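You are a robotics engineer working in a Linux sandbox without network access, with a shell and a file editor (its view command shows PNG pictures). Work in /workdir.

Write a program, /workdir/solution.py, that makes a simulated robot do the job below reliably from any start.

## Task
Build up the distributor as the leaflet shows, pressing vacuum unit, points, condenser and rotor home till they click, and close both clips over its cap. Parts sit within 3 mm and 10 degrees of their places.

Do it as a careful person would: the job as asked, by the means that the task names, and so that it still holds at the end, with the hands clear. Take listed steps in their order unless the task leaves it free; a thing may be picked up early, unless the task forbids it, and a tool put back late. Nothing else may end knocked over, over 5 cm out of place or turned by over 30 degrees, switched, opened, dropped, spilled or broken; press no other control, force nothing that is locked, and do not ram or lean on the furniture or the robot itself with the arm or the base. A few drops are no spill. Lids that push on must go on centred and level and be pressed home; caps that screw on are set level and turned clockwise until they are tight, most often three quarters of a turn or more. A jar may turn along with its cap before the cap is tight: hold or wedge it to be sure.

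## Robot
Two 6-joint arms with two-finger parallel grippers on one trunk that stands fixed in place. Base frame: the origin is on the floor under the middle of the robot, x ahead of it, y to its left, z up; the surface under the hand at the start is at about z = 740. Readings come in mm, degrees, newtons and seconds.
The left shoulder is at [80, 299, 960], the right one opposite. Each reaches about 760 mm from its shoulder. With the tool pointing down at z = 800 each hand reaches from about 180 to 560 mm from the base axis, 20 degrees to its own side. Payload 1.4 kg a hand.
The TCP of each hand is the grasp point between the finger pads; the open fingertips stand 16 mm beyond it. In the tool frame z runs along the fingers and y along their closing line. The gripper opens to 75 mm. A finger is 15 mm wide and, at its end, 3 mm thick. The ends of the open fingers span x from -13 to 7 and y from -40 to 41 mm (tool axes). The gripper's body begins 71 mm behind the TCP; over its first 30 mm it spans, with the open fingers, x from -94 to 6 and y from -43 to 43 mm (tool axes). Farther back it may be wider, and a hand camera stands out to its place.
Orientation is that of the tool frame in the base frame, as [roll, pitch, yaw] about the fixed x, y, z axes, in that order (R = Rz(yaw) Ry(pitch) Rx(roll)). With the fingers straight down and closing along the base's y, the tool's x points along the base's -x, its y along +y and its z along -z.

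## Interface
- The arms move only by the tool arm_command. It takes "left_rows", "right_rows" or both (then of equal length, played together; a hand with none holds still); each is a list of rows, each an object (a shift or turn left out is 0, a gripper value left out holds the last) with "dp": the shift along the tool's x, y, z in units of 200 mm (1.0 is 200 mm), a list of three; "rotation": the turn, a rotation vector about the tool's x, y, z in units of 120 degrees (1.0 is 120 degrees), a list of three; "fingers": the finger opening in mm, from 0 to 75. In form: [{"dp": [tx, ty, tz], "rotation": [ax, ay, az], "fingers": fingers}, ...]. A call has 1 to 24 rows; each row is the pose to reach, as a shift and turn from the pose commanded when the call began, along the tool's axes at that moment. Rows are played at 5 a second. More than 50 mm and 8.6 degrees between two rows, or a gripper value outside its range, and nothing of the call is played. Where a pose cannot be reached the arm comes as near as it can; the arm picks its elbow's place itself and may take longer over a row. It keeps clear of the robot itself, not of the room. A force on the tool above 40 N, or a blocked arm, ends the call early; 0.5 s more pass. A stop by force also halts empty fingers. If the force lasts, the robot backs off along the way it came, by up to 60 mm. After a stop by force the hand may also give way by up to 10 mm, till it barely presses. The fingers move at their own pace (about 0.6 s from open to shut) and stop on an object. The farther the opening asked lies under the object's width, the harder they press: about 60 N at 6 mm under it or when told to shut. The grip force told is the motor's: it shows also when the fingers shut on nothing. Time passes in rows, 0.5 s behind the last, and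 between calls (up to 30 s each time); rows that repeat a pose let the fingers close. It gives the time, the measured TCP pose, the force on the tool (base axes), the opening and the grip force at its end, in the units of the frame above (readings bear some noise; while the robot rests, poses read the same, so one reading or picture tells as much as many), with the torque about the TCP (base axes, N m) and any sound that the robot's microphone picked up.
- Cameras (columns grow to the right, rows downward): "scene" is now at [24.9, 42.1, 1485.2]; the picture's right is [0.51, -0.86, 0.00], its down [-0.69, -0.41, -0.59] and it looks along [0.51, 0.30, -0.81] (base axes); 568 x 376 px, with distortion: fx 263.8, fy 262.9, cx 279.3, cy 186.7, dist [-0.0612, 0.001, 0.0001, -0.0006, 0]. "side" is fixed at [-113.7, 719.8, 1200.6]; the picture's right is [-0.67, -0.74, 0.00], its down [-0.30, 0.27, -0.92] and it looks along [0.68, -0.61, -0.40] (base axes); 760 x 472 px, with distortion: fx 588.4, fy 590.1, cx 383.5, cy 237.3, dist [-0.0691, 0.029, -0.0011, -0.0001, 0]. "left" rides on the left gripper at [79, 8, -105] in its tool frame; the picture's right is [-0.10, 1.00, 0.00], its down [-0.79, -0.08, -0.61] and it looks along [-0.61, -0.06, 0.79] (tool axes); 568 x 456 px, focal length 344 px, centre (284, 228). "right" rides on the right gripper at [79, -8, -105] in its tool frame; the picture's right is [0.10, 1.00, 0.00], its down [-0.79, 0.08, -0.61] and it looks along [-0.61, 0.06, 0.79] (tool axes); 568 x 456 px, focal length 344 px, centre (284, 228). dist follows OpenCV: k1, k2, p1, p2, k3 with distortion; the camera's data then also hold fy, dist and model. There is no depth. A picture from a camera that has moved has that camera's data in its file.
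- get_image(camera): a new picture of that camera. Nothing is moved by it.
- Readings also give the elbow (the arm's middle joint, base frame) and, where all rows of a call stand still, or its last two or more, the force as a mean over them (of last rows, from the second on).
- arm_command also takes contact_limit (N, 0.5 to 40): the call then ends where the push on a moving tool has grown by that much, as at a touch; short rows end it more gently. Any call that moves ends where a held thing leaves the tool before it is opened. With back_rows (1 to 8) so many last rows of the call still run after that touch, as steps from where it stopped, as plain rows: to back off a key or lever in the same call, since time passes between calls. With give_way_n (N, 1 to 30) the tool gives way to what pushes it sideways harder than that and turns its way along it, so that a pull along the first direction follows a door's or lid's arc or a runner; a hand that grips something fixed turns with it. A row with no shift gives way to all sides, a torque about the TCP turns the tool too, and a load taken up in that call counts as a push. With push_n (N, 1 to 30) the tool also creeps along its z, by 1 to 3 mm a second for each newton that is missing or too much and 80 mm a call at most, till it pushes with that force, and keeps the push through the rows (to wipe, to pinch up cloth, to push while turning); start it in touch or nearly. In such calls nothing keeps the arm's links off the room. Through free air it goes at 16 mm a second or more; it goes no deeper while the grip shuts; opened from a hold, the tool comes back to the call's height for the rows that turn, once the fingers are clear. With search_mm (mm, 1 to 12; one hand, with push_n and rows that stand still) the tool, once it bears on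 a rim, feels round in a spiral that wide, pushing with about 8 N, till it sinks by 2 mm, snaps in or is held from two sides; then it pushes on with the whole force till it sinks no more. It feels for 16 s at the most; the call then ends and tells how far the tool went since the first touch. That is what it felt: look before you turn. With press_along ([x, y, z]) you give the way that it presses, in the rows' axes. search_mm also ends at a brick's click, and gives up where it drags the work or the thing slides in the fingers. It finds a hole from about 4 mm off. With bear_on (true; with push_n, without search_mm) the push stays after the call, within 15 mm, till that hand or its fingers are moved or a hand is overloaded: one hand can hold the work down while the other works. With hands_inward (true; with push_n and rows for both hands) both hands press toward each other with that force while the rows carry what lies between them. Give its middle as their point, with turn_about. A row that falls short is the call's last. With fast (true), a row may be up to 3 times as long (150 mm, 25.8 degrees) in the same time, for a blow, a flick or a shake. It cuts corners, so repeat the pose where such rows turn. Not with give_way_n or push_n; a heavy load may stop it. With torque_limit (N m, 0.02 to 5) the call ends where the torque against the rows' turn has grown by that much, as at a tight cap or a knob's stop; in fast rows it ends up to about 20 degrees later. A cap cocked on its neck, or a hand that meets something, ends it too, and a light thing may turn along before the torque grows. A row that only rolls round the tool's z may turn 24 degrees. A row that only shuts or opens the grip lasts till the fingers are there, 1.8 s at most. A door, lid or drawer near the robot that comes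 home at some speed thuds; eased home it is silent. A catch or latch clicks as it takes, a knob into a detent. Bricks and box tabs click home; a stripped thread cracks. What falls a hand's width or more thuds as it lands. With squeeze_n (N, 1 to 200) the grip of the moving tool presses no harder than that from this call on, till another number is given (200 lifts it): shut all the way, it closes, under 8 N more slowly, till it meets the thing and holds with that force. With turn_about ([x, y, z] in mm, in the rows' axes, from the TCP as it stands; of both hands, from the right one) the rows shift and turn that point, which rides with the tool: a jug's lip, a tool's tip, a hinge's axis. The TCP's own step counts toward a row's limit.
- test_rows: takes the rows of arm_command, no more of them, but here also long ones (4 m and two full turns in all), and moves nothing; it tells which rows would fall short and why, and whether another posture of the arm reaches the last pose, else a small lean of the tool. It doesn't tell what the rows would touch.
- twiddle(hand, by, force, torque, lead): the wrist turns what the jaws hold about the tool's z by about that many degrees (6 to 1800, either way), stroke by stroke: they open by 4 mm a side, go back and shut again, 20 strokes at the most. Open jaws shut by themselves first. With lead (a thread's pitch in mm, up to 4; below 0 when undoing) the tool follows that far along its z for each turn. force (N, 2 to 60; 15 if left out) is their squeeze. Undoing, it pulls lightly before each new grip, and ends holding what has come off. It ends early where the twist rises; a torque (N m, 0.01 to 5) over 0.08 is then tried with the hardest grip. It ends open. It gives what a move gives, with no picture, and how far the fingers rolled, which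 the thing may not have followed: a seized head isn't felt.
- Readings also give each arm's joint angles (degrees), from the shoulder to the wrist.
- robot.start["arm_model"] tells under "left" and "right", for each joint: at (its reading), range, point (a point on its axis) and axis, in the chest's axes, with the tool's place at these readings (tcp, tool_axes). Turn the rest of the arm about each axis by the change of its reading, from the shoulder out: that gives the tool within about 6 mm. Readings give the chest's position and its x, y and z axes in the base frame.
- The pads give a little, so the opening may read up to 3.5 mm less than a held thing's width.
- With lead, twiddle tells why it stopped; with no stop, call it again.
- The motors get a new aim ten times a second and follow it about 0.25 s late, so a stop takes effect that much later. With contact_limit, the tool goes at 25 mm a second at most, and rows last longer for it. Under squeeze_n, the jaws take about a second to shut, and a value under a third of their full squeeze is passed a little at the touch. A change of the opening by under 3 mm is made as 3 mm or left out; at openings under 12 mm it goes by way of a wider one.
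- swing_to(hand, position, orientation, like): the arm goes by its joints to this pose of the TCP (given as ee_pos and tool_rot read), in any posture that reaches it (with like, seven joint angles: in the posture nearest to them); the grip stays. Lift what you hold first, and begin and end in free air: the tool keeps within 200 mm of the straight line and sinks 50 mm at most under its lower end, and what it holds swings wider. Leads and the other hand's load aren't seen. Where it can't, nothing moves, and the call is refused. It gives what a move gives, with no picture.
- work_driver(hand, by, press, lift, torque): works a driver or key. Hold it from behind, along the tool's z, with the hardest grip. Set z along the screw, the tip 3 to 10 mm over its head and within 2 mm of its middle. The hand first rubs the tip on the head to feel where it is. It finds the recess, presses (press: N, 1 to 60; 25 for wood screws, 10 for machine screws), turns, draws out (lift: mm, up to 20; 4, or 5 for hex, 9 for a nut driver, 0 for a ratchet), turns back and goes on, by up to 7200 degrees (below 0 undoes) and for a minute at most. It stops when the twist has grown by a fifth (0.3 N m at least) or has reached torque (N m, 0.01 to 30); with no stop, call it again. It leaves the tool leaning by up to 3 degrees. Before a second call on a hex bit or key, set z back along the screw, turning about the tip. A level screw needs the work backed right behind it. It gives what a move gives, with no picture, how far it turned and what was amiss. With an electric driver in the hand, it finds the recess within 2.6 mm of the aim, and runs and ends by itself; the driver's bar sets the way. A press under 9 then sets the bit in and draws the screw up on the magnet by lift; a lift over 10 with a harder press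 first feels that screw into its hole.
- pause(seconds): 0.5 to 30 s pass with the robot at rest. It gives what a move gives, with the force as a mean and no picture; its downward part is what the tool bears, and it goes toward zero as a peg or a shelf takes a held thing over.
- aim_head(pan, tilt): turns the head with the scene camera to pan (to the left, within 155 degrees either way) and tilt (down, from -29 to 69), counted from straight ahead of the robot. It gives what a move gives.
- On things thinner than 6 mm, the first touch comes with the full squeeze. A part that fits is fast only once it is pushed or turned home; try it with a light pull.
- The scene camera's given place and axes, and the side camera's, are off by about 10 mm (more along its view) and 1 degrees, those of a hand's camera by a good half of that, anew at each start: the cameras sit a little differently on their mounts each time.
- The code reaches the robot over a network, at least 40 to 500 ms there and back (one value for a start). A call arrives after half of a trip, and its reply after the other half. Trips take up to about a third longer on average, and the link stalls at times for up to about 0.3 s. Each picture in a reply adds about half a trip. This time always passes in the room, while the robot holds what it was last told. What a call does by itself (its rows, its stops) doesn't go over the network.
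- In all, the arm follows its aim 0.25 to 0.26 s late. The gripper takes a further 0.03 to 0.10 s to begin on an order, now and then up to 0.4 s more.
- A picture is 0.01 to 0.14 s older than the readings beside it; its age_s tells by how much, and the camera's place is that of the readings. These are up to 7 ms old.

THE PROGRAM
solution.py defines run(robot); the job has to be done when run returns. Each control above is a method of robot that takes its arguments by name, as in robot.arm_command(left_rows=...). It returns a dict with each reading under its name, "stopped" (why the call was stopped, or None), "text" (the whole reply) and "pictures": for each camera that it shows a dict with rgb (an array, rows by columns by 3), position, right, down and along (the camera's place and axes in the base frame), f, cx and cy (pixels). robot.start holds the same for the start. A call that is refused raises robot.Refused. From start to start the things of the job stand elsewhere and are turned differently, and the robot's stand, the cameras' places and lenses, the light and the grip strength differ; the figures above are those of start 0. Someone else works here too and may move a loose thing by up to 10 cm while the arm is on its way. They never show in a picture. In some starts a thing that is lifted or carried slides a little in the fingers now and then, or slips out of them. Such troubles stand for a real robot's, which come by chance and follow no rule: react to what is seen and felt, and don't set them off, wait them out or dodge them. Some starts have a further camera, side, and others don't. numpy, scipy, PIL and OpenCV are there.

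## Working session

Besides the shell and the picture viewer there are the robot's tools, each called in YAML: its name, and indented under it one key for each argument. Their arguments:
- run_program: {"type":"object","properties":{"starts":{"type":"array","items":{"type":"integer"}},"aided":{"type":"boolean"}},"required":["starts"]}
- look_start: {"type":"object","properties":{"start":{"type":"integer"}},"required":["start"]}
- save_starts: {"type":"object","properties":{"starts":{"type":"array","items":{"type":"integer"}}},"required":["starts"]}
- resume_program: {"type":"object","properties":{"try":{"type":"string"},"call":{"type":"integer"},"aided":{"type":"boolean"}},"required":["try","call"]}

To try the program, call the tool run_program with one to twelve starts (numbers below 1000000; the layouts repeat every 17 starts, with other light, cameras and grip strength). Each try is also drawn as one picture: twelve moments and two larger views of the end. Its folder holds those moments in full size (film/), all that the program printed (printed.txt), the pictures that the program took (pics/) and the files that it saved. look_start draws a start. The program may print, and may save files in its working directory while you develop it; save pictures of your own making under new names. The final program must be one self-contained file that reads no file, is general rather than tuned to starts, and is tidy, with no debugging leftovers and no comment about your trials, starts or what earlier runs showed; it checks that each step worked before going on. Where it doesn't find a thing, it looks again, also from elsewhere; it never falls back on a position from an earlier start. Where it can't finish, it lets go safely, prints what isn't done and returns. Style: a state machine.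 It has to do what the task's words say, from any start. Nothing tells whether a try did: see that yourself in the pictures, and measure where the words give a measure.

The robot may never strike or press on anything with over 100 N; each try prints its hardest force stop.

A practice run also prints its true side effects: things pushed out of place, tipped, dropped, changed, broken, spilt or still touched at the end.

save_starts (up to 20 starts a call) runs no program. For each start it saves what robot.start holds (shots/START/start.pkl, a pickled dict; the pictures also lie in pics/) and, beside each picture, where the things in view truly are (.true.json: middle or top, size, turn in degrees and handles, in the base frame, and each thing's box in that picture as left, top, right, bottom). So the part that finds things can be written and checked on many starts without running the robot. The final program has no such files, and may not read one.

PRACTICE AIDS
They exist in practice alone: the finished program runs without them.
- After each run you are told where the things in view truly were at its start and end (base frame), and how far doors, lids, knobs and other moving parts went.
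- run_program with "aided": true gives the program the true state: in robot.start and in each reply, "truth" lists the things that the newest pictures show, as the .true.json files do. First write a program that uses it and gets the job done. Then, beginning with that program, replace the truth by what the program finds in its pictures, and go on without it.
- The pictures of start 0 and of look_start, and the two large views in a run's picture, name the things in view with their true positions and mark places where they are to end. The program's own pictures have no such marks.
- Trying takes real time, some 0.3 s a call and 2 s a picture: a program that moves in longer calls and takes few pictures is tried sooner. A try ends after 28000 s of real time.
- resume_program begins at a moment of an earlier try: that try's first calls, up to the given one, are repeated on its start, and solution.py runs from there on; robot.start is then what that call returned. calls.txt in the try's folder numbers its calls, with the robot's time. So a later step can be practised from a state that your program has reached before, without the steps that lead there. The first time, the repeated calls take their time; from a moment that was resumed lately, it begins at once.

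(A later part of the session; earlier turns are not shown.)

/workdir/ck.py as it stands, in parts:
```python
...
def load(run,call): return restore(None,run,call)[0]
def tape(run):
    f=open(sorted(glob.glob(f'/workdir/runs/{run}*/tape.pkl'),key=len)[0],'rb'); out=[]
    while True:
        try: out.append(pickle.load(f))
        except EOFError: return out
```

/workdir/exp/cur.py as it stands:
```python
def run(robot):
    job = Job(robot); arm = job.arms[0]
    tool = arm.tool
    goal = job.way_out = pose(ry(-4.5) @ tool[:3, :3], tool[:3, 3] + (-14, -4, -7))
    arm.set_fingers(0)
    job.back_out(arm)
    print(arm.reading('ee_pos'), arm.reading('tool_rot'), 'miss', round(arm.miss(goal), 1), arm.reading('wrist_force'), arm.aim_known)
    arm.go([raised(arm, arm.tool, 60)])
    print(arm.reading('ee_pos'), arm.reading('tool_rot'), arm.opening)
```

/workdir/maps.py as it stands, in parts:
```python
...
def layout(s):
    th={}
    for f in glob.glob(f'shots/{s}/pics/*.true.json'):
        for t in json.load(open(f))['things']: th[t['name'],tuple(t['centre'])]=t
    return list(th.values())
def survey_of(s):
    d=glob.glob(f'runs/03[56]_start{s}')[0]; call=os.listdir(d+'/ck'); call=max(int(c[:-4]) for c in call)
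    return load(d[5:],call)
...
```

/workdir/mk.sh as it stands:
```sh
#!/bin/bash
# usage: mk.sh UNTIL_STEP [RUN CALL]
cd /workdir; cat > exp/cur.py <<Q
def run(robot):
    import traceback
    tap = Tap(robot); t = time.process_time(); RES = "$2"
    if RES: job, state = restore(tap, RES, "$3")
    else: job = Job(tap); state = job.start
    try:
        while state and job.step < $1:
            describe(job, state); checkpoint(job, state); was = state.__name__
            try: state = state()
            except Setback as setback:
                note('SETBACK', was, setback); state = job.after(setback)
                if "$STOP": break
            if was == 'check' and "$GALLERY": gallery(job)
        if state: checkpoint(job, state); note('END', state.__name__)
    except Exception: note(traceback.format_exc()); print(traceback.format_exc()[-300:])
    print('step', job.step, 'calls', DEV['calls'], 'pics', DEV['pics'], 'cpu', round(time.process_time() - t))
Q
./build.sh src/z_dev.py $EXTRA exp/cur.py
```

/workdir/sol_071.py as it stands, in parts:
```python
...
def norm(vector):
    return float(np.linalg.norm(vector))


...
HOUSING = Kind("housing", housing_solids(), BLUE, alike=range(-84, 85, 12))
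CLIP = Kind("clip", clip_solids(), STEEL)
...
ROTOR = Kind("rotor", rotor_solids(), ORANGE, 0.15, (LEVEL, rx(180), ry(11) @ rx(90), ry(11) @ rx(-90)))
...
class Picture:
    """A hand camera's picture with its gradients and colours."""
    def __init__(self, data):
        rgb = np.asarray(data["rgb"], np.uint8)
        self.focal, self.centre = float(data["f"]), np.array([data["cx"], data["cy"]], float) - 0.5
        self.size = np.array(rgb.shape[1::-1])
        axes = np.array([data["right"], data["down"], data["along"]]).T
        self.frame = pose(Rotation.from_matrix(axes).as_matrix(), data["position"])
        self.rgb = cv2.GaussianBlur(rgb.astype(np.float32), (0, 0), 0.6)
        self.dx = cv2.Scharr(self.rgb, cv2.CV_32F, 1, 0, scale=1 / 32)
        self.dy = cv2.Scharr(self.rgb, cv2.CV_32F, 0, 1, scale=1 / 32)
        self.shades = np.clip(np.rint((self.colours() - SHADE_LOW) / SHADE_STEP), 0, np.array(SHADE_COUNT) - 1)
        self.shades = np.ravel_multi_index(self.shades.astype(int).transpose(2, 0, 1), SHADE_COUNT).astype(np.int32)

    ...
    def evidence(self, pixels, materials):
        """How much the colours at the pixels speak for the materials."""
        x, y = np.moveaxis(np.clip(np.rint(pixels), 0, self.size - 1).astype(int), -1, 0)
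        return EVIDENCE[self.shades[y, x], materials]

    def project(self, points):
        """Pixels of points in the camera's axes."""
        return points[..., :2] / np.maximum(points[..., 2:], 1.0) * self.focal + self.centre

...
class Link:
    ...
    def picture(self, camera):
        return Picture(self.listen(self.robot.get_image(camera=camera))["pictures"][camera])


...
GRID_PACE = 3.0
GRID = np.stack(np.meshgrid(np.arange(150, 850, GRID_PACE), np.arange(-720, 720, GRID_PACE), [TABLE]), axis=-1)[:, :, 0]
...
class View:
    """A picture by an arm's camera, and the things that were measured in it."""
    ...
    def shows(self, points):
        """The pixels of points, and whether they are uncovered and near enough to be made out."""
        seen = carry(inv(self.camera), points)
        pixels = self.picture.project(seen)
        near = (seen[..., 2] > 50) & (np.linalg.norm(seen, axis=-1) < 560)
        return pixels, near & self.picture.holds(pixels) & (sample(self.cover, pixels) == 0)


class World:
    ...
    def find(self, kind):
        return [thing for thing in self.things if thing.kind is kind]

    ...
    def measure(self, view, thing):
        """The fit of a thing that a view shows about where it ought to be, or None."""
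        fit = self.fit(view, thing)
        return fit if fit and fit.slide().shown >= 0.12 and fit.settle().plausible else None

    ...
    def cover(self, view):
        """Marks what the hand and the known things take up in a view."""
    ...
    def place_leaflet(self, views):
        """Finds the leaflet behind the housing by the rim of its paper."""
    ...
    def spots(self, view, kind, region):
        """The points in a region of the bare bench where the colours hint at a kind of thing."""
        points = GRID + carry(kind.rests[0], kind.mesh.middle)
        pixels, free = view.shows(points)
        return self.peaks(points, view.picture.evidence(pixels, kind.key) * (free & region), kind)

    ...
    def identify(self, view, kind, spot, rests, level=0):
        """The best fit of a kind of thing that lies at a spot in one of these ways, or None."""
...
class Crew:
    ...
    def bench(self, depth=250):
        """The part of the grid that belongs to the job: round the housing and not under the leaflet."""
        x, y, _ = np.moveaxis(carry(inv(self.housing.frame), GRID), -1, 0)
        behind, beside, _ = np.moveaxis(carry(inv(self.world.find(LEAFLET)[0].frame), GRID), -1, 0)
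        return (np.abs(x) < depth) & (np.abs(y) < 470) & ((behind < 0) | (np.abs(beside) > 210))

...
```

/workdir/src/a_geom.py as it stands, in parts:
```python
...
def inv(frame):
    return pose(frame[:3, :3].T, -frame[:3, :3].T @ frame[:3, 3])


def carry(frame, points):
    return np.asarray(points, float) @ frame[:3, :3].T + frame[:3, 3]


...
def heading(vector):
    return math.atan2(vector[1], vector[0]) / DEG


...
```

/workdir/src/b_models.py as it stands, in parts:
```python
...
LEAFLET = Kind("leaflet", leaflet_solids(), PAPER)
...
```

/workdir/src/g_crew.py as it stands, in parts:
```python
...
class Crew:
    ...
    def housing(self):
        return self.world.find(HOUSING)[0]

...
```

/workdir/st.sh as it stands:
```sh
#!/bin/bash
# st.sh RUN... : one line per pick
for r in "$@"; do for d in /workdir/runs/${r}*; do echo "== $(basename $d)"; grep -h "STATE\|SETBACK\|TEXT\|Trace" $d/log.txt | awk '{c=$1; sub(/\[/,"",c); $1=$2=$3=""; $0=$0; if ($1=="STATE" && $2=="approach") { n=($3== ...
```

```bash
cd /workdir && ./mk.sh 9 && grep -n -A20 "def place_leaflet" solution.py; grep -n "^LEAFLET" -B1 -A6 solution.py; cat maps.py | head -30
```

```text
1303:    def place_leaflet(self, views):
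1304-        """Finds the leaflet behind the housing by the rim of its paper."""
1305-        self.things = [thing for thing in self.things if thing.kind is not LEAFLET]
1306-        rim = [((0, y, 0), (0, 0, 1)) for y in np.linspace(-200, 200, 21)]
1307-        rim += [((0, 210 * side, z), (0, -side, 0)) for z in np.linspace(10, 130, 8) for side in (-1, 1)]
1308-        points = np.array([np.add(point, np.multiply(inward, step)) for step in (5, -5) for point, inward in rim])
1309-        signs, housing = np.repeat([1, -1], len(rim)), self.find(HOUSING)[0].frame
1310-        shifts = np.array([(x, y, 0) for x in range(90, 230, 4) for y in range(-100, 101, 5)]) @ housing[:3, :3].T
1311-        frames = [housing @ pose(rz(turn)) for turn in np.arange(-9, 9.1, 1.5)]
1312-        scores = np.zeros((len(frames), len(shifts)))
1313-        for view in views:
1314-            self.cover(view)
1315-            for score, frame in zip(scores, frames):
1316-                pixels, free = view.shows(carry(frame, points @ ry(27).T) + shifts[:, None])
1317-                paper = np.maximum(view.picture.evidence(pixels, PAPER), 0) * free
1318-                score += paper @ signs
1319-        turn, place = np.unravel_index(scores.argmax(), scores.shape)
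1320-        self.things.append(Thing(LEAFLET, shift(*shifts[place]) @ frames[turn]))
1321-
1322-    @staticmethod
1323-    def peaks(points, hints, kind):
360-CLIP = Kind("clip", clip_solids(), STEEL)
361:LEAFLET = Kind("leaflet", leaflet_solids(), PAPER)
362-BLOCK = Kind("block", block_solids(), BEECH, period=90)
363-VACUUM = Kind("vacuum unit", vacuum_solids(), BRASS, 0.6, (LEVEL, ry(28), ry(-52)), axis=(1, 0, 0))
364-PLATE = Kind("plate", plate_solids(), STEEL, 1.8, alike=range(0, 360, 15))
365-POINTS = Kind("points", points_solids(), RED, 0.2, (rx(90), rx(-90), LEVEL, rx(180), ry(90), ry(-90)))
366-CONDENSER = Kind("condenser", condenser_solids(), STEEL, 0.2, (LEVEL, rx(90), ry(90), rx(180)), period=180)
367-SHAFT = Kind("shaft", shaft_solids(), DARK, 1.8, (ry(65), LEVEL, ry(20), ry(40), ry(145)), period=180,
from ck import *
import json
os.chdir('/workdir')
KN={'advance weight':WEIGHT,'breaker plate':PLATE,'breaker points':POINTS,'condenser':CONDENSER,'distributor cap':CAP,'distributor shaft':SHAFT,'rotor':ROTOR,'vacuum unit':VACUUM}
def layout(s):
    th={}
    for f in glob.glob(f'shots/{s}/pics/*.true.json'):
        for t in json.load(open(f))['things']: th[t['name'],tuple(t['centre'])]=t
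    return list(th.values())
def survey_of(s):
    d=glob.glob(f'runs/03[56]_start{s}')[0]; call=os.listdir(d+'/ck'); call=max(int(c[:-4]) for c in call)
    return load(d[5:],call)
if __name__=='__main__':
  for s in range(17):
    job=survey_of(s); L=layout(s)
    l=[np.array(t['pivot']) for t in L if t['name']=='left spring clip'][0]; r=[np.array(t['pivot']) for t in L if t['name']=='right spring clip'][0]
    H=pose(rz(heading(l-r)-90),(*((l+r)/2)[:2],TABLE)); A=H@inv(job.housing.frame); out=[]
    for t in job.world.things:
        loc=carry(inv(job.housing.frame),t.middle)
        if t.kind in KN.values():
            c=[x for x in L if KN.get(x['name']) is t.kind]
            e=min([norm((carry(A,t.middle)-x['centre'])[:2]) for x in c],default=-1)
            out.append(f"{t.kind.name[:4]}({loc[0]:.0f},{loc[1]:.0f}){e:.0f}")
        elif t.kind is BLOCK: out.append(f"blk({loc[0]:.0f},{loc[1]:.0f})")
        elif t.kind is LEAFLET:
            loc=inv(job.housing.frame)@t.frame; lf=[x for x in L if 'leaflet' in x['name']]
            out.append(f"leaf({loc[0,3]:.0f},{loc[1,3]:.0f},{heading(loc[:,0]):.0f})"+''.join(f"[{carry(inv(H),x['centre'])[:2].round()}]" for x in lf[:1]))
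    print(s,'H err',(job.housing.frame-H)[:2,3].round(),round(heading(A[:,0]),1),' '.join(out))
```

run_program:
  starts: [226]

```text
start 226: the program ran to its end; ended at 1249 s after 486 calls; force stops 0; side effects: none; picture: runs/072_start226/film.png
truly, at the start (base frame, mm): breaker plate middle [452.0, 23.0, 749.0], turned 99.0 degrees; distributor shaft middle [502.0, 331.0, 762.0], turned 47.0 degrees; advance weight middle [311.0, 51.0, 744.0], turned -68.0 degrees; advance weight middle [465.0, -100.0, 744.0], turned -167.0 degrees; distributor cap middle [611.0, -119.0, 790.0], turned 76.0 degrees; vacuum unit middle [349.0, 314.0, 763.0], turned -86.0 degrees; breaker points middle [419.0, 244.0, 747.0], turned 126.0 degrees; condenser middle [406.0, 453.0, 748.0], turned 147.0 degrees; rotor middle [619.0, 120.0, 749.0], turned -78.0 degrees; right spring clip middle [513.0, 94.0, 812.0], turned to 75.0 degrees (shut 0.0, open 75.0); left spring clip middle [513.0, 257.0, 812.0], turned to 75.0 degrees (shut 0.0, open 75.0)
truly, at the end (base frame, mm): breaker plate middle [509.0, 175.0, 823.0], turned -90.0 degrees; distributor shaft middle [513.0, 175.0, 821.0], turned -91.0 degrees; advance weight middle [503.0, 189.0, 851.0], turned 89.0 degrees; advance weight middle [524.0, 161.0, 850.0], turned -91.0 degrees; distributor cap middle [611.0, -119.0, 790.0], turned 76.0 degrees; vacuum unit middle [451.0, 175.0, 794.0], turned -90.0 degrees; breaker points middle [513.0, 201.0, 826.0], turned -90.0 degrees; condenser middle [513.0, 149.0, 826.0], turned -90.0 degrees; rotor middle [619.0, 120.0, 749.0], turned -78.0 degrees; brass thrust washer middle [398.0, -435.0, 744.0], turned -90.0 degrees; zinc anode middle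 [398.0, -510.0, 747.0], turned -90.0 degrees; left spring clip middle [513.0, 257.0, 812.0], turned to 75.0 degrees (shut 0.0, open 75.0); new propeller middle [523.0, -500.0, 757.0], turned -90.0 degrees
truly, parts that move: right spring clip turns from 0 (shut) to 75 (open) degrees: 75 at the start, 75 to 75 on the way, 75 at the end; left spring clip turns from 0 (shut) to 75 (open) degrees: 75 at the start, 75 to 75 on the way, 75 at the end; green gift box inner wall turns from 90 (shut) to 0 (open) degrees: -0 at the start, -0 to -0 on the way, -0 at the end
Setback: the left arm was stopped: stopped in row 7 (left hand): the held thing left the tool; the commanded pose is now the measured one
Setback: the left arm was stopped: stopped in row 8 (left hand): the held thing left the tool; the commanded pose is now the measured one
Setback: no way was found to seat the rotor
Setback: no way was found to seat the rotor
Setback: no way was found to seat the rotor
Setback: no way was found to seat the rotor
Setback: no way was found to seat the rotor
Setback: no way was found to seat the rotor
Setback: no way was found to seat the rotor
Setback: no way was found to seat the rotor
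Setback: no way was found to seat the rotor
Setback: no way was found to seat the rotor
Setback: no way was found to seat the rotor
Not done: rotor, cap, clip, clip
step 8 calls 486 pics 121 cpu 199
```

```bash
cd /workdir && cat ck.py | head -20; ./st.sh 072 | cut -c1-200 | head -24; cat > t226.py <<'E'
from maps import *
import sys
def show(job):
    out=[]
    for t in job.world.things:
        loc=carry(inv(job.housing.frame),t.middle)
        if t.kind is LEAFLET:
            F=inv(job.housing.frame)@t.frame; out.append(f"leaf({F[0,3]:.0f},{F[1,3]:.0f},{heading(F[:,0]):.0f})")
        elif t not in job.seated: out.append(f"{t.kind.name[:4]}({loc[0]:.0f},{loc[1]:.0f},{loc[2]:.0f})")
    print(' '.join(out))
if __name__=='__main__':
    cks=sorted(int(c[:-4]) for c in os.listdir('runs/072_start226/ck')); print(cks[:5],cks[-5:])
    show(load('072_start226',cks[1])); show(load('072_start226',cks[-2])); show(survey_of(5))
E
python3 t226.py
```

```text
"""load a checkpoint offline: from ck import *; job=load(RUN,CALL)"""
import os,sys,glob
os.makedirs('/tmp/off',exist_ok=True); _cwd=os.getcwd(); os.chdir('/tmp/off')
for _f in sorted(glob.glob('/workdir/src/[a-h]_*.py'))+['/workdir/src/z_dev.py']: exec(compile(open(_f).read(),_f,'exec'),globals())
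LOG=sys.stdout
def load(run,call): return restore(None,run,call)[0]
def tape(run):
    f=open(sorted(glob.glob(f'/workdir/runs/{run}*/tape.pkl'),key=len)[0],'rb'); out=[]
    while True:
        try: out.append(pickle.load(f))
        except EOFError: return out
== 072_start226
start 
80 vacuum l 18/18:insert press STOP * 
113 plate l 10/10:STOP <130:  the left arm was stopped: stopped in row 7 (left hand): the held thing left the tool; the commanded pose is now the measured one> seek 
135 plate l 10/10:STOP THUD <149:  the left arm was stopped: stopped in row 8 (left hand): the held thing left the tool; the commanded pose is now the measured one> seek 
154 plate l 10/10:insert bed_in 
185 points l 18/18:set_down 
206 points l 27/-39:set_down 
226 points l 0/0:insert press * POP * 
258 condenser l 0/0:insert press * 
288 shaft l 44/-20:
292 shaft l 44/-20:insert bed_in 
325 shaft l 10/10:insert bed_in 
357 weight l 10/10:insert bed_in 
389 weight r 0/0:set_down 
410 weight l 20/20:insert bed_in seek <452:  no way was found to seat the rotor> seek <454:  no way was found to seat the rotor> seek <457:  no way was found to seat the rotor> seek <460:  no way was 
[0, 80, 83, 94, 98] [472, 475, 478, 481, 485]
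hous(0,0,42) clip(-0,79,71) clip(-0,-79,71) plat(-61,-153,9) poin(-95,69,7) weig(-203,-126,4) weig(-48,-278,4) cap(98,-296,50) vacu(-166,140,23) shaf(-12,154,24) bloc(89,-150,20) cond(-106,282,8) leaf(214,15,5)
hous(0,0,42) clip(-0,79,71) clip(-0,-79,71) cap(99,-296,50) bloc(89,-150,20) leaf(214,15,4)
hous(0,0,42) clip(-0,79,71) clip(-0,-79,71) cap(99,-296,50) plat(-61,-153,9) shaf(-11,156,22) bloc(90,-150,20) poin(-95,69,7) weig(-203,-126,4) roto(106,-55,9) weig(-48,-275,5) vacu(-166,140,23) cond(-106,284,8) leaf(182,90,-9)
```

```bash
cd /workdir && cat > t226b.py <<'E'
from t226 import *
job=load('072_start226',80); T=tape('072_start226')
pics=[(i,r['pictures'][k['camera']]) for i,(n,k,r) in enumerate(T) if n=='get_image' and i<=80]
P=carry(job.housing.frame,(106,-55,9)); tiles=[]
print(len(pics),len(job.world.views))
for no,(i,p) in enumerate(pics,1):
    R=np.array([p['right'],p['down'],p['along']]); q=R@(np.array([619,120,749])-p['position']); u=p['f']*q[:2]/q[2]+(p['cx'],p['cy'])
    im=np.ascontiguousarray(p['rgb'][:,:,::-1]).copy(); cv2.circle(im,tuple(u.astype(int).tolist()),28,(255,0,255),2)
    im=cv2.resize(im,(255,205)); cv2.putText(im,f'{no}',(2,14),0,.5,(0,0,255),2); tiles.append(im)
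while len(tiles)%7: tiles.append(tiles[0]*0)
cv2.imwrite('/workdir/chk_b.png',np.vstack([np.hstack(tiles[i:i+7]) for i in range(0,len(tiles),7)]))
print([ (x['centre'],x.get('yaw')) for x in layout(5) if 'leaflet' in x['name']])
E
python3 t226b.py; sed -n 1293,1302p sol_071.py; sed -n 1322,1400p sol_071.py; sed -n 1519,1532p sol_071.py
```

```text
30 27
[]
    def cover(self, view):
        """Marks what the hand and the known things take up in a view."""
        back, picture = inv(view.camera), view.picture
        cover = np.zeros(picture.size[::-1], np.uint8)
        for mesh, frame in [(view.hand, inv(view.arm.mount))] + [(t.kind.mesh, back @ t.frame) for t in self.things]:
            corners = carry(frame, mesh.points)[mesh.faces]
            for triangle in np.rint(picture.project(corners[corners[:, :, 2].min(axis=1) > 5])).astype(np.int32):
                cv2.fillConvexPoly(cover, triangle, 1)
        view.cover = cv2.dilate(cover, np.ones((5, 5), np.uint8))

    @staticmethod
    def peaks(points, hints, kind):
        """The points of the grid round which the hints at a kind of thing are densest, best first."""
        size = kind.mesh.radius / GRID_PACE
        hints = cv2.GaussianBlur(np.maximum(hints, 0).astype(np.float32), (0, 0), 0.45 * size)
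        peaks = (hints == cv2.dilate(hints, np.ones((2 * int(size) + 1,) * 2, np.uint8))) & (hints > 0.12)
        return points[peaks][np.argsort(-hints[peaks])][:4]

    def spots(self, view, kind, region):
        """The points in a region of the bare bench where the colours hint at a kind of thing."""
        points = GRID + carry(kind.rests[0], kind.mesh.middle)
        pixels, free = view.shows(points)
        return self.peaks(points, view.picture.evidence(pixels, kind.key) * (free & region), kind)

    def perched(self, view, kind):
        """The fits of a thing that has fallen onto the housing, where the colours suit it better than what is known."""
        def doubted(pixels):
            return -picture.evidence(pixels, np.maximum(scenery.material[scenery.hit(pixels)[0]], BENCH))

        def sound(fit):
            painting = Painting(picture, fit.mesh, fit.frame, fit.others)
            gains = picture.evidence(painting.pixels, painting.materials) + doubted(painting.pixels)
            return (gains @ painting.own > 0.08 * painting.own.sum()
                    and points_gap(self.things, carry(view.camera @ fit.frame, kind.cloud), 9) < 5)

        housing, picture, fits = self.find(HOUSING)[0], view.picture, []
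        scenery = Scenery(picture, self.screens(view, HOUSING, housing.frame))
        near, hints = np.linalg.norm(GRID - housing.frame[:3, 3], axis=2) < 100, np.zeros(GRID.shape[:2])
        for level in LEDGES:
            points = GRID + carry(kind.rests[0], kind.mesh.middle) + level * UP
            pixels = picture.project(carry(inv(view.camera), points[near]))
            own = picture.evidence(pixels[:, None], np.unique(kind.mesh.material)).max(axis=1)
            hints[near] = own + np.minimum(doubted(pixels), 0)
            fits += [self.identify(view, kind, spot, kind.rests, level) for spot in self.peaks(points, hints, kind)]
        return [fit for fit in fits if fit and sound(fit)]

    def identify(self, view, kind, spot, rests, level=0):
        """The best fit of a kind of thing that lies at a spot in one of these ways, or None."""
        tries, eye = [], view.camera[:3, 3]
        if any(np.all(np.abs(carry(inv(housing.frame), spot)[:2]) < (48, 62)) for housing in self.find(HOUSING)):
            level = max(level, LEDGES[0])
        for rest in rests:
            height = carry(rest, kind.mesh.middle)[2] + TABLE + level
            x, y, _ = spot + (eye - spot) * (height - spot[2]) / (eye[2] - spot[2])
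            for turn in range(0, kind.period if rest[2, 2] > 0.99 else 360, 120 if kind in (PLATE, CAP) else 22):
                frame = pose(rz(turn), (x, y, TABLE + level)) @ rest
                fit = self.fit(view, Thing(kind, frame, resting_doubt(kind, frame, 0.15 * kind.mesh.radius + 3, 10)))
                if fit and fit.slide().colour > 0.2 and fit.shown > 0.3:
                    tries.append(fit)
        if not tries:
            return None
        tries = [fit.settle((3, 2, 1.3)) for fit in sorted(tries, key=lambda fit: -fit.colour)[:4]]
        fit = max(tries, key=lambda fit: fit.score).settle((1.1, 0.8)).best_turn(kind.alike)
        backward = kind is HOUSING and (view.camera @ fit.frame)[:2, 0] @ spot[:2] < 0
        return fit.turned(180) if backward else fit

    def add(self, view, kind, fit):
        """Puts a thing that was found into the map."""
        frame = view.camera @ fit.frame
        frame = frame if off_bench(kind, frame) else kind.lying_near(frame)
        self.things.append(Thing(kind, frame, resting_doubt(kind, frame, 30, 20)))
        self.record(view, self.things[-1], fit)
        return self.things[-1]


# ----------------------------------------------------------------------------------------------
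# Planning: room for the hand, routes, viewpoints, grasps and the seats of the parts
# ----------------------------------------------------------------------------------------------

# The hand in the tool's axes: the corners of its fingers, and rounded boxes for its body, motor and camera.
HAND_CORNERS = np.array([[x, side * thick, z] for z, far, thick in zip(FINGER_Z, FINGER_REACH, FINGER_THICK)
                         for x in (far, FINGER_NEAR) for side in (-1, 1)])
CAMERA_MIDDLE, CAMERA_RADIUS = np.array([84, 0, -112]), 25
HAND_LOW = np.array([[[-94, -50, -105]], [[-44, 0, -170]], [[0, -8, -112]]])
HAND_HIGH = np.array([[[12, 50, -66]], [[-44, 0, -105]], [[84, 8, -112]]])
HAND_ROUNDING = np.array([[0], [38], [CAMERA_RADIUS]])
CAMERA_CORNERS = np.array([[x, y, z] for x, z in ((92, -103), (105, -116)) for y in (-25, 25)])
STAND_FRONT, STAND_TOP, SHOULDER_RADIUS, WRIST_RADII = 161, 856, 55, np.array([54, 42, 38])
FINGERTIP, SHOVE_OPENING, DRAW_BACK, HOVER = np.array([2.5, 0, 16]), 6, 24, 55
def viewpoints(things, arm, point, distance, floor=0):
    """Joint angles from which the arm's camera shows a point clear of the fingers, the best first."""
    found, outward = [], heading(point - arm.foot)
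    for turn, tilt in itertools.product(range(-100, 101, 25), (-15, 0, 15, 30, 42)):
        rot = rz(outward + turn) @ ry(-tilt) @ DOWN
        eye = point - distance * rot @ [-sin(19), 0, cos(19)]
        place = eye - rot @ arm.mount[:3, 3]
        joints = arm.joints_for(pose(rot, place)) if norm((place - arm.foot)[:2]) > 175 else None
        if joint_room(joints) > 4 and arm_gap(things, arm, joints, arm.opening, floor) > 20:
            hidden = points_gap([t for t in things if norm(t.middle - point) > t.kind.mesh.radius],
                                np.linspace(point, eye, 25)[2:], 15) < 15
            found.append((abs(turn) / 100 + abs(tilt - 5) / 30 + 3 * hidden, joints))
    return sorted(found, key=lambda entry: entry[0])
```

View /workdir/chk_b.png

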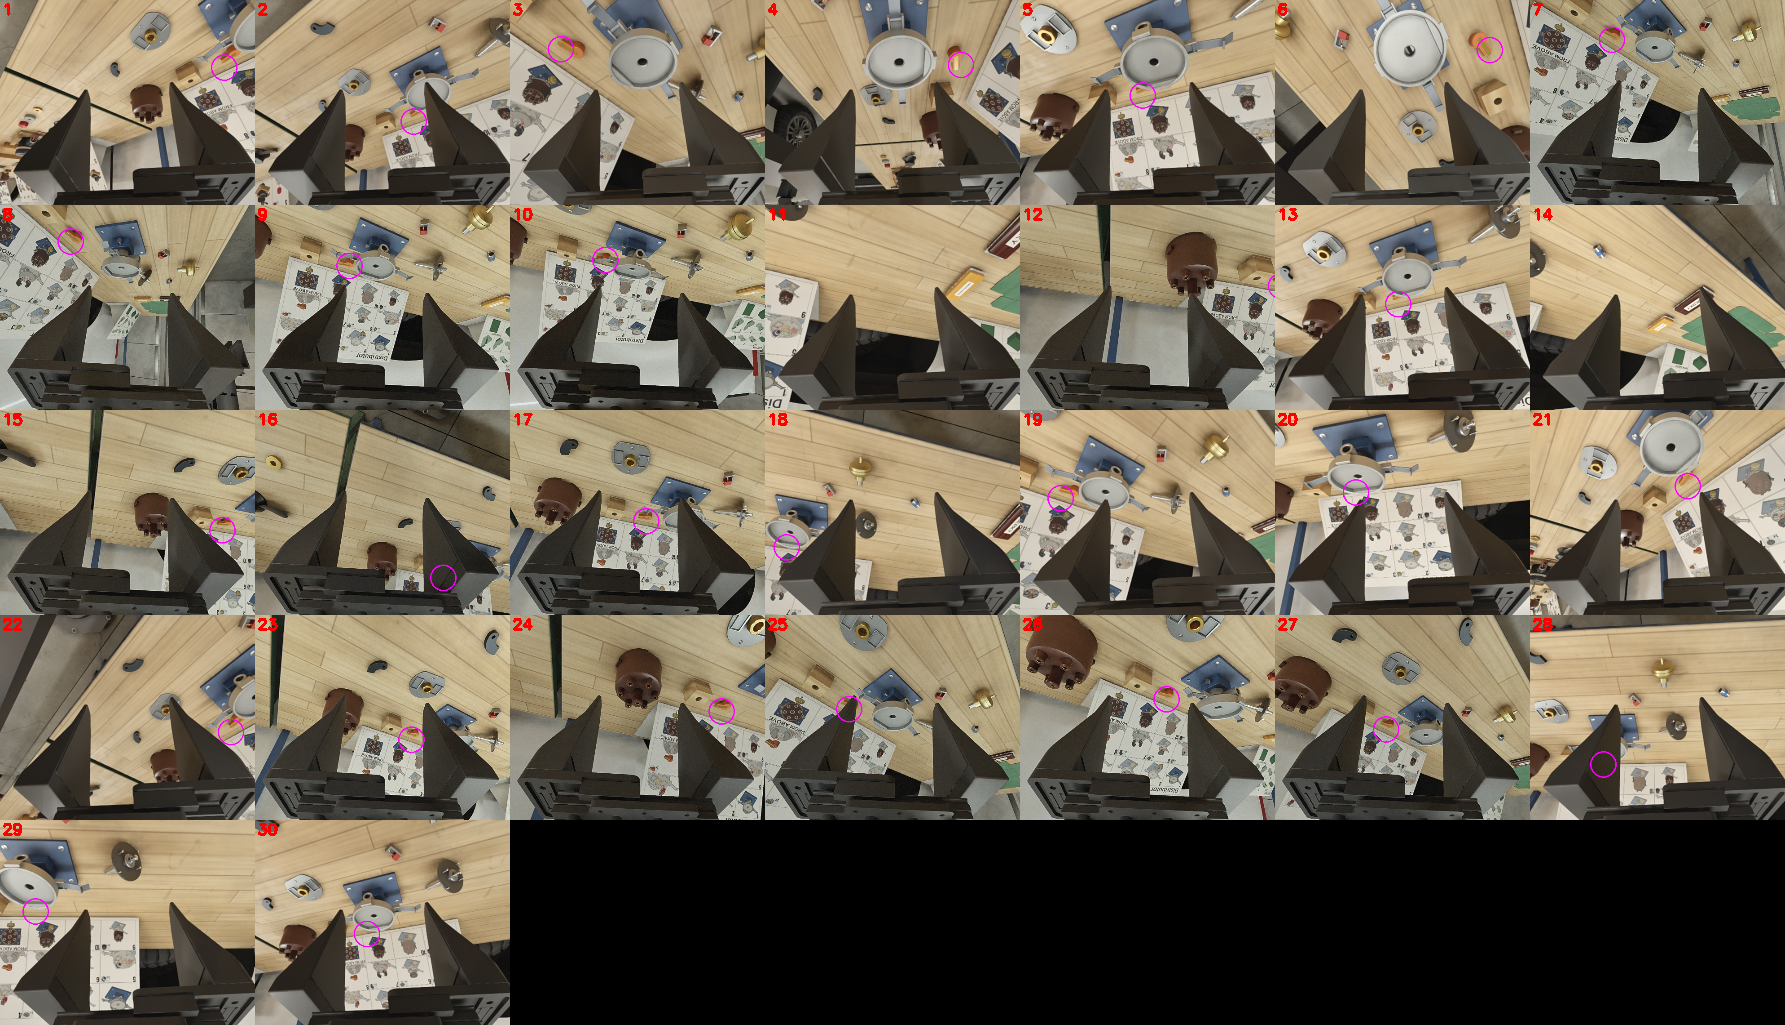

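```bash
cd /workdir && cat > t226c.py <<'E'
from t226 import *
job=load('072_start226',80); T=tape('072_start226'); w=job.world
pics=[(i,r['pictures'][k['camera']],k['camera']) for i,(n,k,r) in enumerate(T) if n=='get_image' and i<=80]
P=carry(job.housing.frame,(106,-55,9)); tiles=[]
def view_of(no):
    i,p,cam=pics[no-1]; arm=job.arms[cam=='right']
    rd=[r for n,k,r in T[:i] if n!='get_image'][-1]; job.link.readings=rd
    v=View(arm,Picture(p)); w.measure(v,job.housing)
    old=min((o for o in w.views if o.arm is arm),key=lambda o:np.abs(o.joints-v.joints).max())
    if np.abs(old.joints-v.joints).max()<2: old.picture=v.picture; return old
    return v
if __name__=='__main__':
  for no in (3,4,6,7,9,15,17,21,23,24,26,27):
    v=view_of(no); w.cover(v); pts=w.spots(v,ROTOR,job.bench())
    u=v.picture.project(carry(inv(v.camera),P)); 
    points = GRID + carry(ROTOR.rests[0], ROTOR.mesh.middle); pixels, free = v.shows(points)
    h=cv2.GaussianBlur(np.maximum(v.picture.evidence(pixels,ROTOR.key)*free,0).astype(np.float32),(0,0),0.45*ROTOR.mesh.radius/GRID_PACE)
    hint=h[np.linalg.norm(points-P,axis=2)<25].max()
    f=w.identify(v,ROTOR,P,ROTOR.rests[:1])
    print(no,'hint',round(hint,2),'spots',[int(norm(p-P)) for p in pts],f and (round(f.support,2),round(f.colour,2),round(f.shown,2),f.plausible))
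    c=cv2.getRectSubPix(np.ascontiguousarray(v.picture.raw[:,:,::-1]),(80,80),tuple(map(float,u))); tiles.append(cv2.resize(c,(160,160),interpolation=cv2.INTER_CUBIC))
  cv2.imwrite('/workdir/chk_a.png',np.vstack([np.hstack(tiles[:6]),np.hstack(tiles[6:])]))
E
python3 t226c.py; L=$(grep -n "^class Picture" sol_071.py | cut -d: -f1); sed -n "$((L-22)),$((L+62))p" sol_071.py; grep -n -A6 "def plausible\|^def best_of" sol_071.py
```

```text
    (BEECH, 0.33, 0.07, -0.16, -0.09, 0.043, 0.085, 0.183),
    (PAPER, 1.00, -0.15, 0.30, 0.24, 0.030, 0.039, 0.121),
]
SHADE_LOW, SHADE_STEP, SHADE_COUNT = np.array([-0.8, -0.9, -2.8]), np.array([0.03, 0.035, 0.1]), (64, 64, 36)


def evidence_table():
    """For each colour and material: from -1 where the colour speaks against it to 1 where for it."""
    colours = SHADE_LOW + SHADE_STEP * np.indices(SHADE_COUNT).reshape(3, -1).T
    density = np.full((len(colours), PAPER + 1), 0.01)
    for material, share, *numbers in SHADES:
        mean, spread = np.reshape(numbers, (2, 3))
        apart = np.sum(((colours - mean) / spread) ** 2, axis=1)
        density[:, material] += share / spread.prod() / (1 + apart / 8) ** 5.5
    odds = density / np.maximum(density[:, :1], density.max(axis=1, keepdims=True) / 12)
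    odds[:, BENCH] = density[:, BENCH] / density[:, 1:].max(axis=1)
    return np.clip(np.log(odds) / 2, -1, 1).astype(np.float32)


EVIDENCE = evidence_table()


class Picture:
    """A hand camera's picture with its gradients and colours."""

    def __init__(self, data):
        rgb = np.asarray(data["rgb"], np.uint8)
        self.focal, self.centre = float(data["f"]), np.array([data["cx"], data["cy"]], float) - 0.5
        self.size = np.array(rgb.shape[1::-1])
        axes = np.array([data["right"], data["down"], data["along"]]).T
        self.frame = pose(Rotation.from_matrix(axes).as_matrix(), data["position"])
        self.rgb = cv2.GaussianBlur(rgb.astype(np.float32), (0, 0), 0.6)
        self.dx = cv2.Scharr(self.rgb, cv2.CV_32F, 1, 0, scale=1 / 32)
        self.dy = cv2.Scharr(self.rgb, cv2.CV_32F, 0, 1, scale=1 / 32)
        self.shades = np.clip(np.rint((self.colours() - SHADE_LOW) / SHADE_STEP), 0, np.array(SHADE_COUNT) - 1)
        self.shades = np.ravel_multi_index(self.shades.astype(int).transpose(2, 0, 1), SHADE_COUNT).astype(np.int32)

    def colours(self):
        some = self.rgb[::4, ::4].reshape(-1, 3) + 1
        red, blue = some[:, 0] / some[:, 1], some[:, 2] / some[:, 1]
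        wood = some[(red > 1.05) & (red < 1.45) & (blue > 0.5) & (blue < 0.88) & (some[:, 1] > 60)]
        usual = np.array([180, 150, 105])
        logs = np.log(self.rgb * (usual / np.median(np.vstack([wood, usual]), axis=0)) + 8) - np.log(usual + 8)
        return logs @ np.array([[1, 0, 1 / 3], [-1, -1, 1 / 3], [0, 1, 1 / 3]])

    def evidence(self, pixels, materials):
        """How much the colours at the pixels speak for the materials."""
        x, y = np.moveaxis(np.clip(np.rint(pixels), 0, self.size - 1).astype(int), -1, 0)
        return EVIDENCE[self.shades[y, x], materials]

    def project(self, points):
        """Pixels of points in the camera's axes."""
        return points[..., :2] / np.maximum(points[..., 2:], 1.0) * self.focal + self.centre

    def rays(self, pixels):
        flat = (np.asarray(pixels, float) - self.centre) / self.focal
        return np.concatenate([flat, np.ones_like(flat[..., :1])], axis=-1)

    def holds(self, pixels, border=3):
        return np.all((pixels >= border) & (pixels <= self.size - 1 - border), axis=-1)

    def edge_strength(self, pixels, normals):
        """How clearly an edge runs through the pixels (n x m x 2) across the normals (n x 2)."""
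        dx, dy = sample(self.dx, pixels), sample(self.dy, pixels)
        nx, ny = normals[:, 0, None, None], normals[:, 1, None, None]
        across = np.sqrt(np.mean((dx * nx + dy * ny) ** 2, axis=2))
        along = np.sqrt(np.mean((dx * ny - dy * nx) ** 2, axis=2))
        level = sample(self.rgb, pixels).mean(axis=2)
        return np.maximum(across - along, 0) / (0.035 * level + 2.5)


def sample(image, pixels):
    pixels = np.asarray(pixels, np.float32)
    return cv2.remap(image, pixels[..., 0], pixels[..., 1], cv2.INTER_LINEAR, borderMode=cv2.BORDER_REPLICATE)


class Scenery:
    """The triangles that face a camera, ready to be hit by its rays."""

    def __init__(self, picture, bodies):
        corners, normals, owner, material = [], [], [], []
        for index, (mesh, frame) in enumerate(bodies):
            triangles = carry(frame, mesh.points)[mesh.faces]
            turned = mesh.normals @ frame[:3, :3].T
            keep = (np.sum(turned * triangles[:, 0], axis=1) < -1e-3) & (triangles[:, :, 2].min(axis=1) > 5)
618:    def plausible(self):
619-        return self.support > 0.3 and self.score > 0.44 and self.shown > 0.08
620-
621-    @property
622-    def convincing(self):
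623-        return self.support > 0.36 and self.score > 0.68 and self.shown > 0.7
624-
--
1033:def best_of(fits):
1034-    return max((fit for fit in fits if fit and fit.convincing), key=lambda fit: fit.score, default=None)
1035-
1036-
1037-class Thing:
1038-    """A thing at one place. Once it is moved, a new one stands for it."""
1039-Traceback (most recent call last):
  File "/workdir/t226c.py", line 14, in <module>
    v=view_of(no); w.cover(v); pts=w.spots(v,ROTOR,job.bench())
                   ~~~~~~~^^^
  File "/workdir/src/e_world.py", line 300, in cover
    corners = carry(frame, mesh.points)[mesh.faces]
                           ^^^^^^^^^^^
AttributeError: 'NoneType' object has no attribute 'points'
```

View /workdir/chk_a.png

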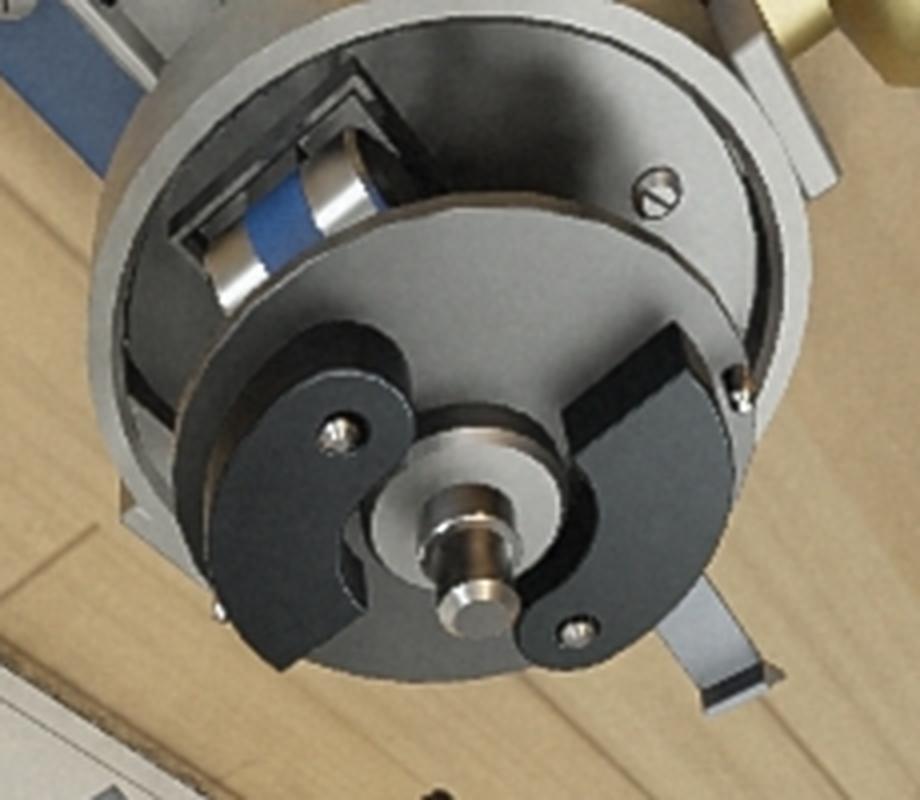

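```bash
cd /workdir && sed -i 's/old.picture=v.picture; return old/old.picture=v.picture; old.hand=v.hand; return old/' t226c.py && python3 t226c.py; L=$(grep -n "^SHADES" sol_071.py | cut -d: -f1); sed -n "$((L-2)),$((L+22))p" sol_071.py; grep -n "^ROTOR" sol_071.py; grep -n -A3 "def score" sol_071.py
```

```text
3 hint 0.66 spots [7] (0.52, 0.76, np.float64(1.0), np.True_)
4 hint 0.61 spots [10] (0.59, 0.74, np.float64(1.0), np.True_)
6 hint 0.55 spots [6] (0.57, 0.84, np.float64(1.0), np.True_)
7 hint 0.72 spots [5] (0.56, 0.76, np.float64(1.0), np.True_)
9 hint 0.74 spots [3] (0.62, 0.65, np.float64(0.98), np.True_)
15 hint 0.32 spots [17] (0.62, 0.67, np.float64(1.0), np.True_)
17 hint 0.62 spots [4] (0.62, 0.63, np.float64(0.93), np.True_)
21 hint 0.44 spots [4] (0.53, 0.76, np.float64(0.74), np.True_)
23 hint 0.79 spots [4] (0.59, 0.67, np.float64(1.0), np.True_)
24 hint 0.69 spots [4] (0.61, 0.76, np.float64(1.0), np.True_)
26 hint 0.78 spots [4] (0.59, 0.76, np.float64(1.0), np.True_)
27 hint 0.76 spots [5] (0.58, 0.7, np.float64(1.0), np.True_)
# Colours against the bench's wood, as logarithms: red over green, blue over green, brightness.
# Each row has a material, its share of that material, the mean and the spread.
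SHADES = [
    (BENCH, 0.66, -0.00, 0.02, -0.04, 0.028, 0.039, 0.121),
    (BENCH, 0.34, 0.04, -0.03, -0.34, 0.028, 0.039, 0.229),
    (ALLOY, 0.78, -0.12, 0.20, 0.01, 0.028, 0.039, 0.269),
    (ALLOY, 0.22, -0.01, 0.04, -0.33, 0.028, 0.046, 0.156),
    (BLUE, 0.58, -0.25, 0.42, -0.51, 0.032, 0.039, 0.285),
    (BLUE, 0.42, -0.25, 0.40, -0.70, 0.163, 0.182, 0.460),
    (STEEL, 0.52, -0.11, 0.21, -0.02, 0.028, 0.039, 0.317),
    (STEEL, 0.29, 0.04, -0.04, -0.45, 0.028, 0.039, 0.194),
    (STEEL, 0.19, -0.03, 0.09, -0.32, 0.028, 0.048, 0.304),
    (STEEL, 0.15, 0.00, 0.08, -1.30, 0.060, 0.080, 0.400),
    (DARK, 0.58, -0.16, 0.26, -0.64, 0.030, 0.039, 0.316),
    (DARK, 0.42, -0.01, 0.06, -1.11, 0.054, 0.088, 0.398),
    (BRASS, 0.43, 0.13, -0.37, -0.55, 0.042, 0.058, 0.160),
    (BRASS, 0.35, 0.04, -0.21, -0.30, 0.043, 0.069, 0.167),
    (BRASS, 0.23, -0.05, -0.05, 0.12, 0.028, 0.077, 0.176),
    (RED, 1.00, 0.54, 0.04, -0.50, 0.190, 0.066, 0.313),
    (ORANGE, 0.60, 0.23, -0.14, -0.23, 0.113, 0.124, 0.198),
    (ORANGE, 0.40, 0.49, -0.32, -0.84, 0.047, 0.068, 0.153),
    (MAROON, 0.69, 0.26, -0.00, -1.07, 0.055, 0.078, 0.208),
    (MAROON, 0.31, 0.09, 0.13, -0.66, 0.083, 0.063, 0.311),
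    (BLACK, 0.53, -0.14, 0.25, -1.37, 0.050, 0.053, 0.549),
    (BLACK, 0.47, 0.02, 0.03, -0.86, 0.044, 0.080, 0.481),
370:ROTOR = Kind("rotor", rotor_solids(), ORANGE, 0.15, (LEVEL, rx(180), ry(11) @ rx(90), ry(11) @ rx(-90)))
614:    def score(self):
615-        return self.support + 0.5 * self.colour
616-
617-    @property
```

View /workdir/chk_a.png

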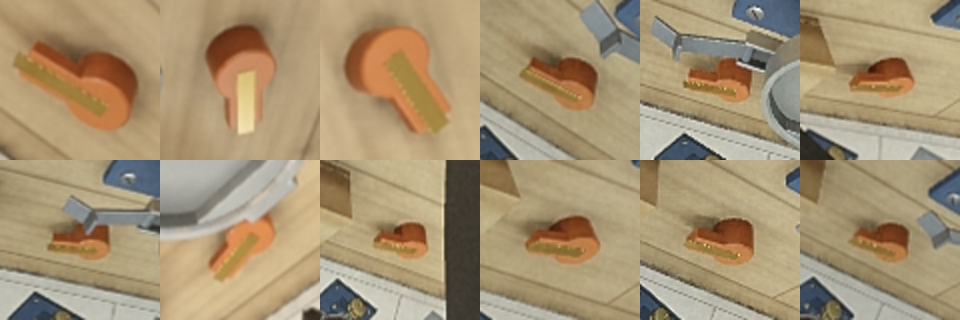

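```bash
cd /workdir && cat > t226d.py <<'E'
from t226c import *
V=[view_of(no) for no in range(2,31)]
def leaf():
    F=inv(job.housing.frame)@w.find(LEAFLET)[0].frame; return f"leaf({F[0,3]:.0f},{F[1,3]:.0f},{heading(F[:,0]):.0f})"
all_things=list(w.things)
for n in (9,12,16,20,29):
    for loose in (False,True):
        w.things=[t for t in all_things if loose or t.kind in (HOUSING,CLIP)]
        w.place_leaflet(V[:n]); print(n,loose,leaf(), 'rotor spot in region:', job.bench()[np.unravel_index(np.linalg.norm(GRID-P,axis=2).argmin(),GRID.shape[:2])])
for s in range(17):
    j=survey_of(s); F=inv(j.housing.frame)@j.world.find(LEAFLET)[0].frame
    lf=[x for x in layout(s) if 'leaflet' in x['name']]
    print(s,f"({F[0,3]:.0f},{F[1,3]:.0f},{heading(F[:,0]):.0f})",[(carry(inv(j.housing.frame),x['centre'])[:2].round().tolist()) for x in lf[:1]],end='; ')
E
python3 t226d.py; grep -n -A6 "def leaflet_solids" sol_071.py; grep "saw" runs/072_start226/log.txt | sed -n 1,24p | cut -c1-90
```

```text
9 False leaf(138,-80,-6) rotor spot in region: True
9 True leaf(138,-80,-6) rotor spot in region: True
12 False leaf(214,75,-9) rotor spot in region: True
12 True leaf(214,75,-9) rotor spot in region: True
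16 False leaf(214,75,-9) rotor spot in region: True
16 True leaf(214,75,-9) rotor spot in region: True
20 False leaf(138,-80,-6) rotor spot in region: True
20 True leaf(138,-80,-6) rotor spot in region: True
29 False leaf(214,15,5) rotor spot in region: True
29 True leaf(214,15,5) rotor spot in region: True
0 (182,-50,-7) []; 1 (206,-55,4) []; 2 (150,60,-2) []; 3 (190,-30,3) [[262.0, -29.0]]; 4 (142,15,7) [[215.0, 26.0]]; 5 (182,90,-9) []; 6 (182,-45,-3) []; 7 (178,65,3) []; 8 (194,-10,-1) [[271.0, 2.0]]; 9 (214,-75,8) []; 10 (202,90,0) []; 11 (182,30,7) []; 12 (194,-15,0) [[251.0, 15.0]]; 13 (174,0,2) [[259.0, -7.0]]; 14 (178,20,-2) []; 15 (162,70,6) []; 16 (166,-25,3) []; 318:def leaflet_solids():
319-    return [placed(box(0, 2, -210, 210, 0, 297, PAPER), ry(27))]
320-
321-
322-def hand_mesh(opening):
323-    inner = opening / 2 + np.array([2, 2, 1.5, 1, 0.5, 0, 0, 0, 0])
324-    back = opening / 2 + np.array([2, 2, 3, 2.3, 1.5, 0.7, 0, 0, 0])
[7 t14 p2]   saw l housing 0.56 0.77 0.86 at [524.49 180.62 782.  ] miss [ -3.19   1.2  -1
[9 t21 p3]   saw l housing 0.55 0.76 0.91 at [529.46 178.88 782.  ] miss [ 1.58 -1.16  2. 
[12 t32 p4]   saw l housing 0.60 0.72 0.89 at [530.05 178.56 782.  ] miss [-1.37 -1.67 -0.
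[14 t39 p5]   saw l housing 0.56 0.79 0.95 at [529.91 178.52 782.  ] miss [-0.18 -0.16  0.
[16 t47 p6]   saw l housing 0.62 0.85 0.99 at [529.98 177.43 782.  ] miss [-0.06 -0.63  1.
[20 t62 p7]   saw r housing 0.59 0.72 0.96 at [527.86 175.26 782.  ] miss [-24.77 -19.45 -
[22 t67 p8]   saw r housing 0.57 0.69 1.00 at [528.39 176.67 781.99] miss [ 1.09  1.55 -0.
[24 t74 p9]   saw r housing 0.60 0.75 1.00 at [528.82 177.54 781.99] miss [-0.04 -1.24  1.
[26 t80 p10]   saw r housing 0.59 0.79 1.00 at [527.98 176.82 781.99] miss [ 0.55  2.14  1
[26 t80 p10]   saw l plate 0.56 0.79 1.00 at [467.42  23.95 749.02] miss [ 0.01  0.02  0.5
[26 t80 p10]   saw l points 0.53 0.65 1.00 at [432.7  245.75 747.  ] miss [ 0.    0.11  0.
[26 t80 p10]   saw l weight 0.71 0.77 1.00 at [325.25  49.96 744.3 ] miss [ 0.   -0.    0.
[26 t80 p10]   saw l weight 0.65 0.50 0.86 at [ 481.11 -100.94  744.3 ] miss [-0.    0.   
[26 t80 p10]   saw l cap 0.44 0.77 0.93 at [ 627.72 -118.8   789.83] miss [ 0.03  0.   -0.
[26 t80 p10]   saw r vacuum unit 0.50 0.72 1.00 at [361.24 315.22 762.75] miss [-0.   -0. 
[26 t80 p10]   saw r shaft 0.52 0.40 0.75 at [515.32 330.45 764.15] miss [ 2.32 -1.68 -1.3
[26 t80 p10]   saw r block 0.62 0.29 0.99 at [618.64  27.33 760.02] miss [ 0.04  0.01  0.3
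[26 t80 p10]   saw r condenser 0.54 0.55 1.00 at [419.61 456.64 748.45] miss [ 0.01  0.   
[34 t127 p12]   saw r cap 0.50 0.85 0.99 at [ 627.4  -119.04  789.74] miss [ 3.97  3.31 -1
[38 t138 p13]   saw l housing 0.56 0.78 0.99 at [527.98 176.81 781.99] miss [-0.02  0.34  
[38 t138 p13]   saw l cap 0.46 0.81 0.90 at [ 627.52 -119.1   789.74] miss [-0.43  0.03 -0
[38 t138 p13]   saw l plate 0.57 0.85 1.00 at [467.42  23.83 749.  ] miss [-0.11  0.37 -0.
[44 t151 p15]   saw r cap 0.51 0.80 0.95 at [ 627.5  -119.02  789.73] miss [-0.01 -0.8  -0
[44 t151 p15]   saw r plate 0.64 0.84 0.89 at [467.57  23.7  748.89] miss [-0.22  1.3  -1.
```

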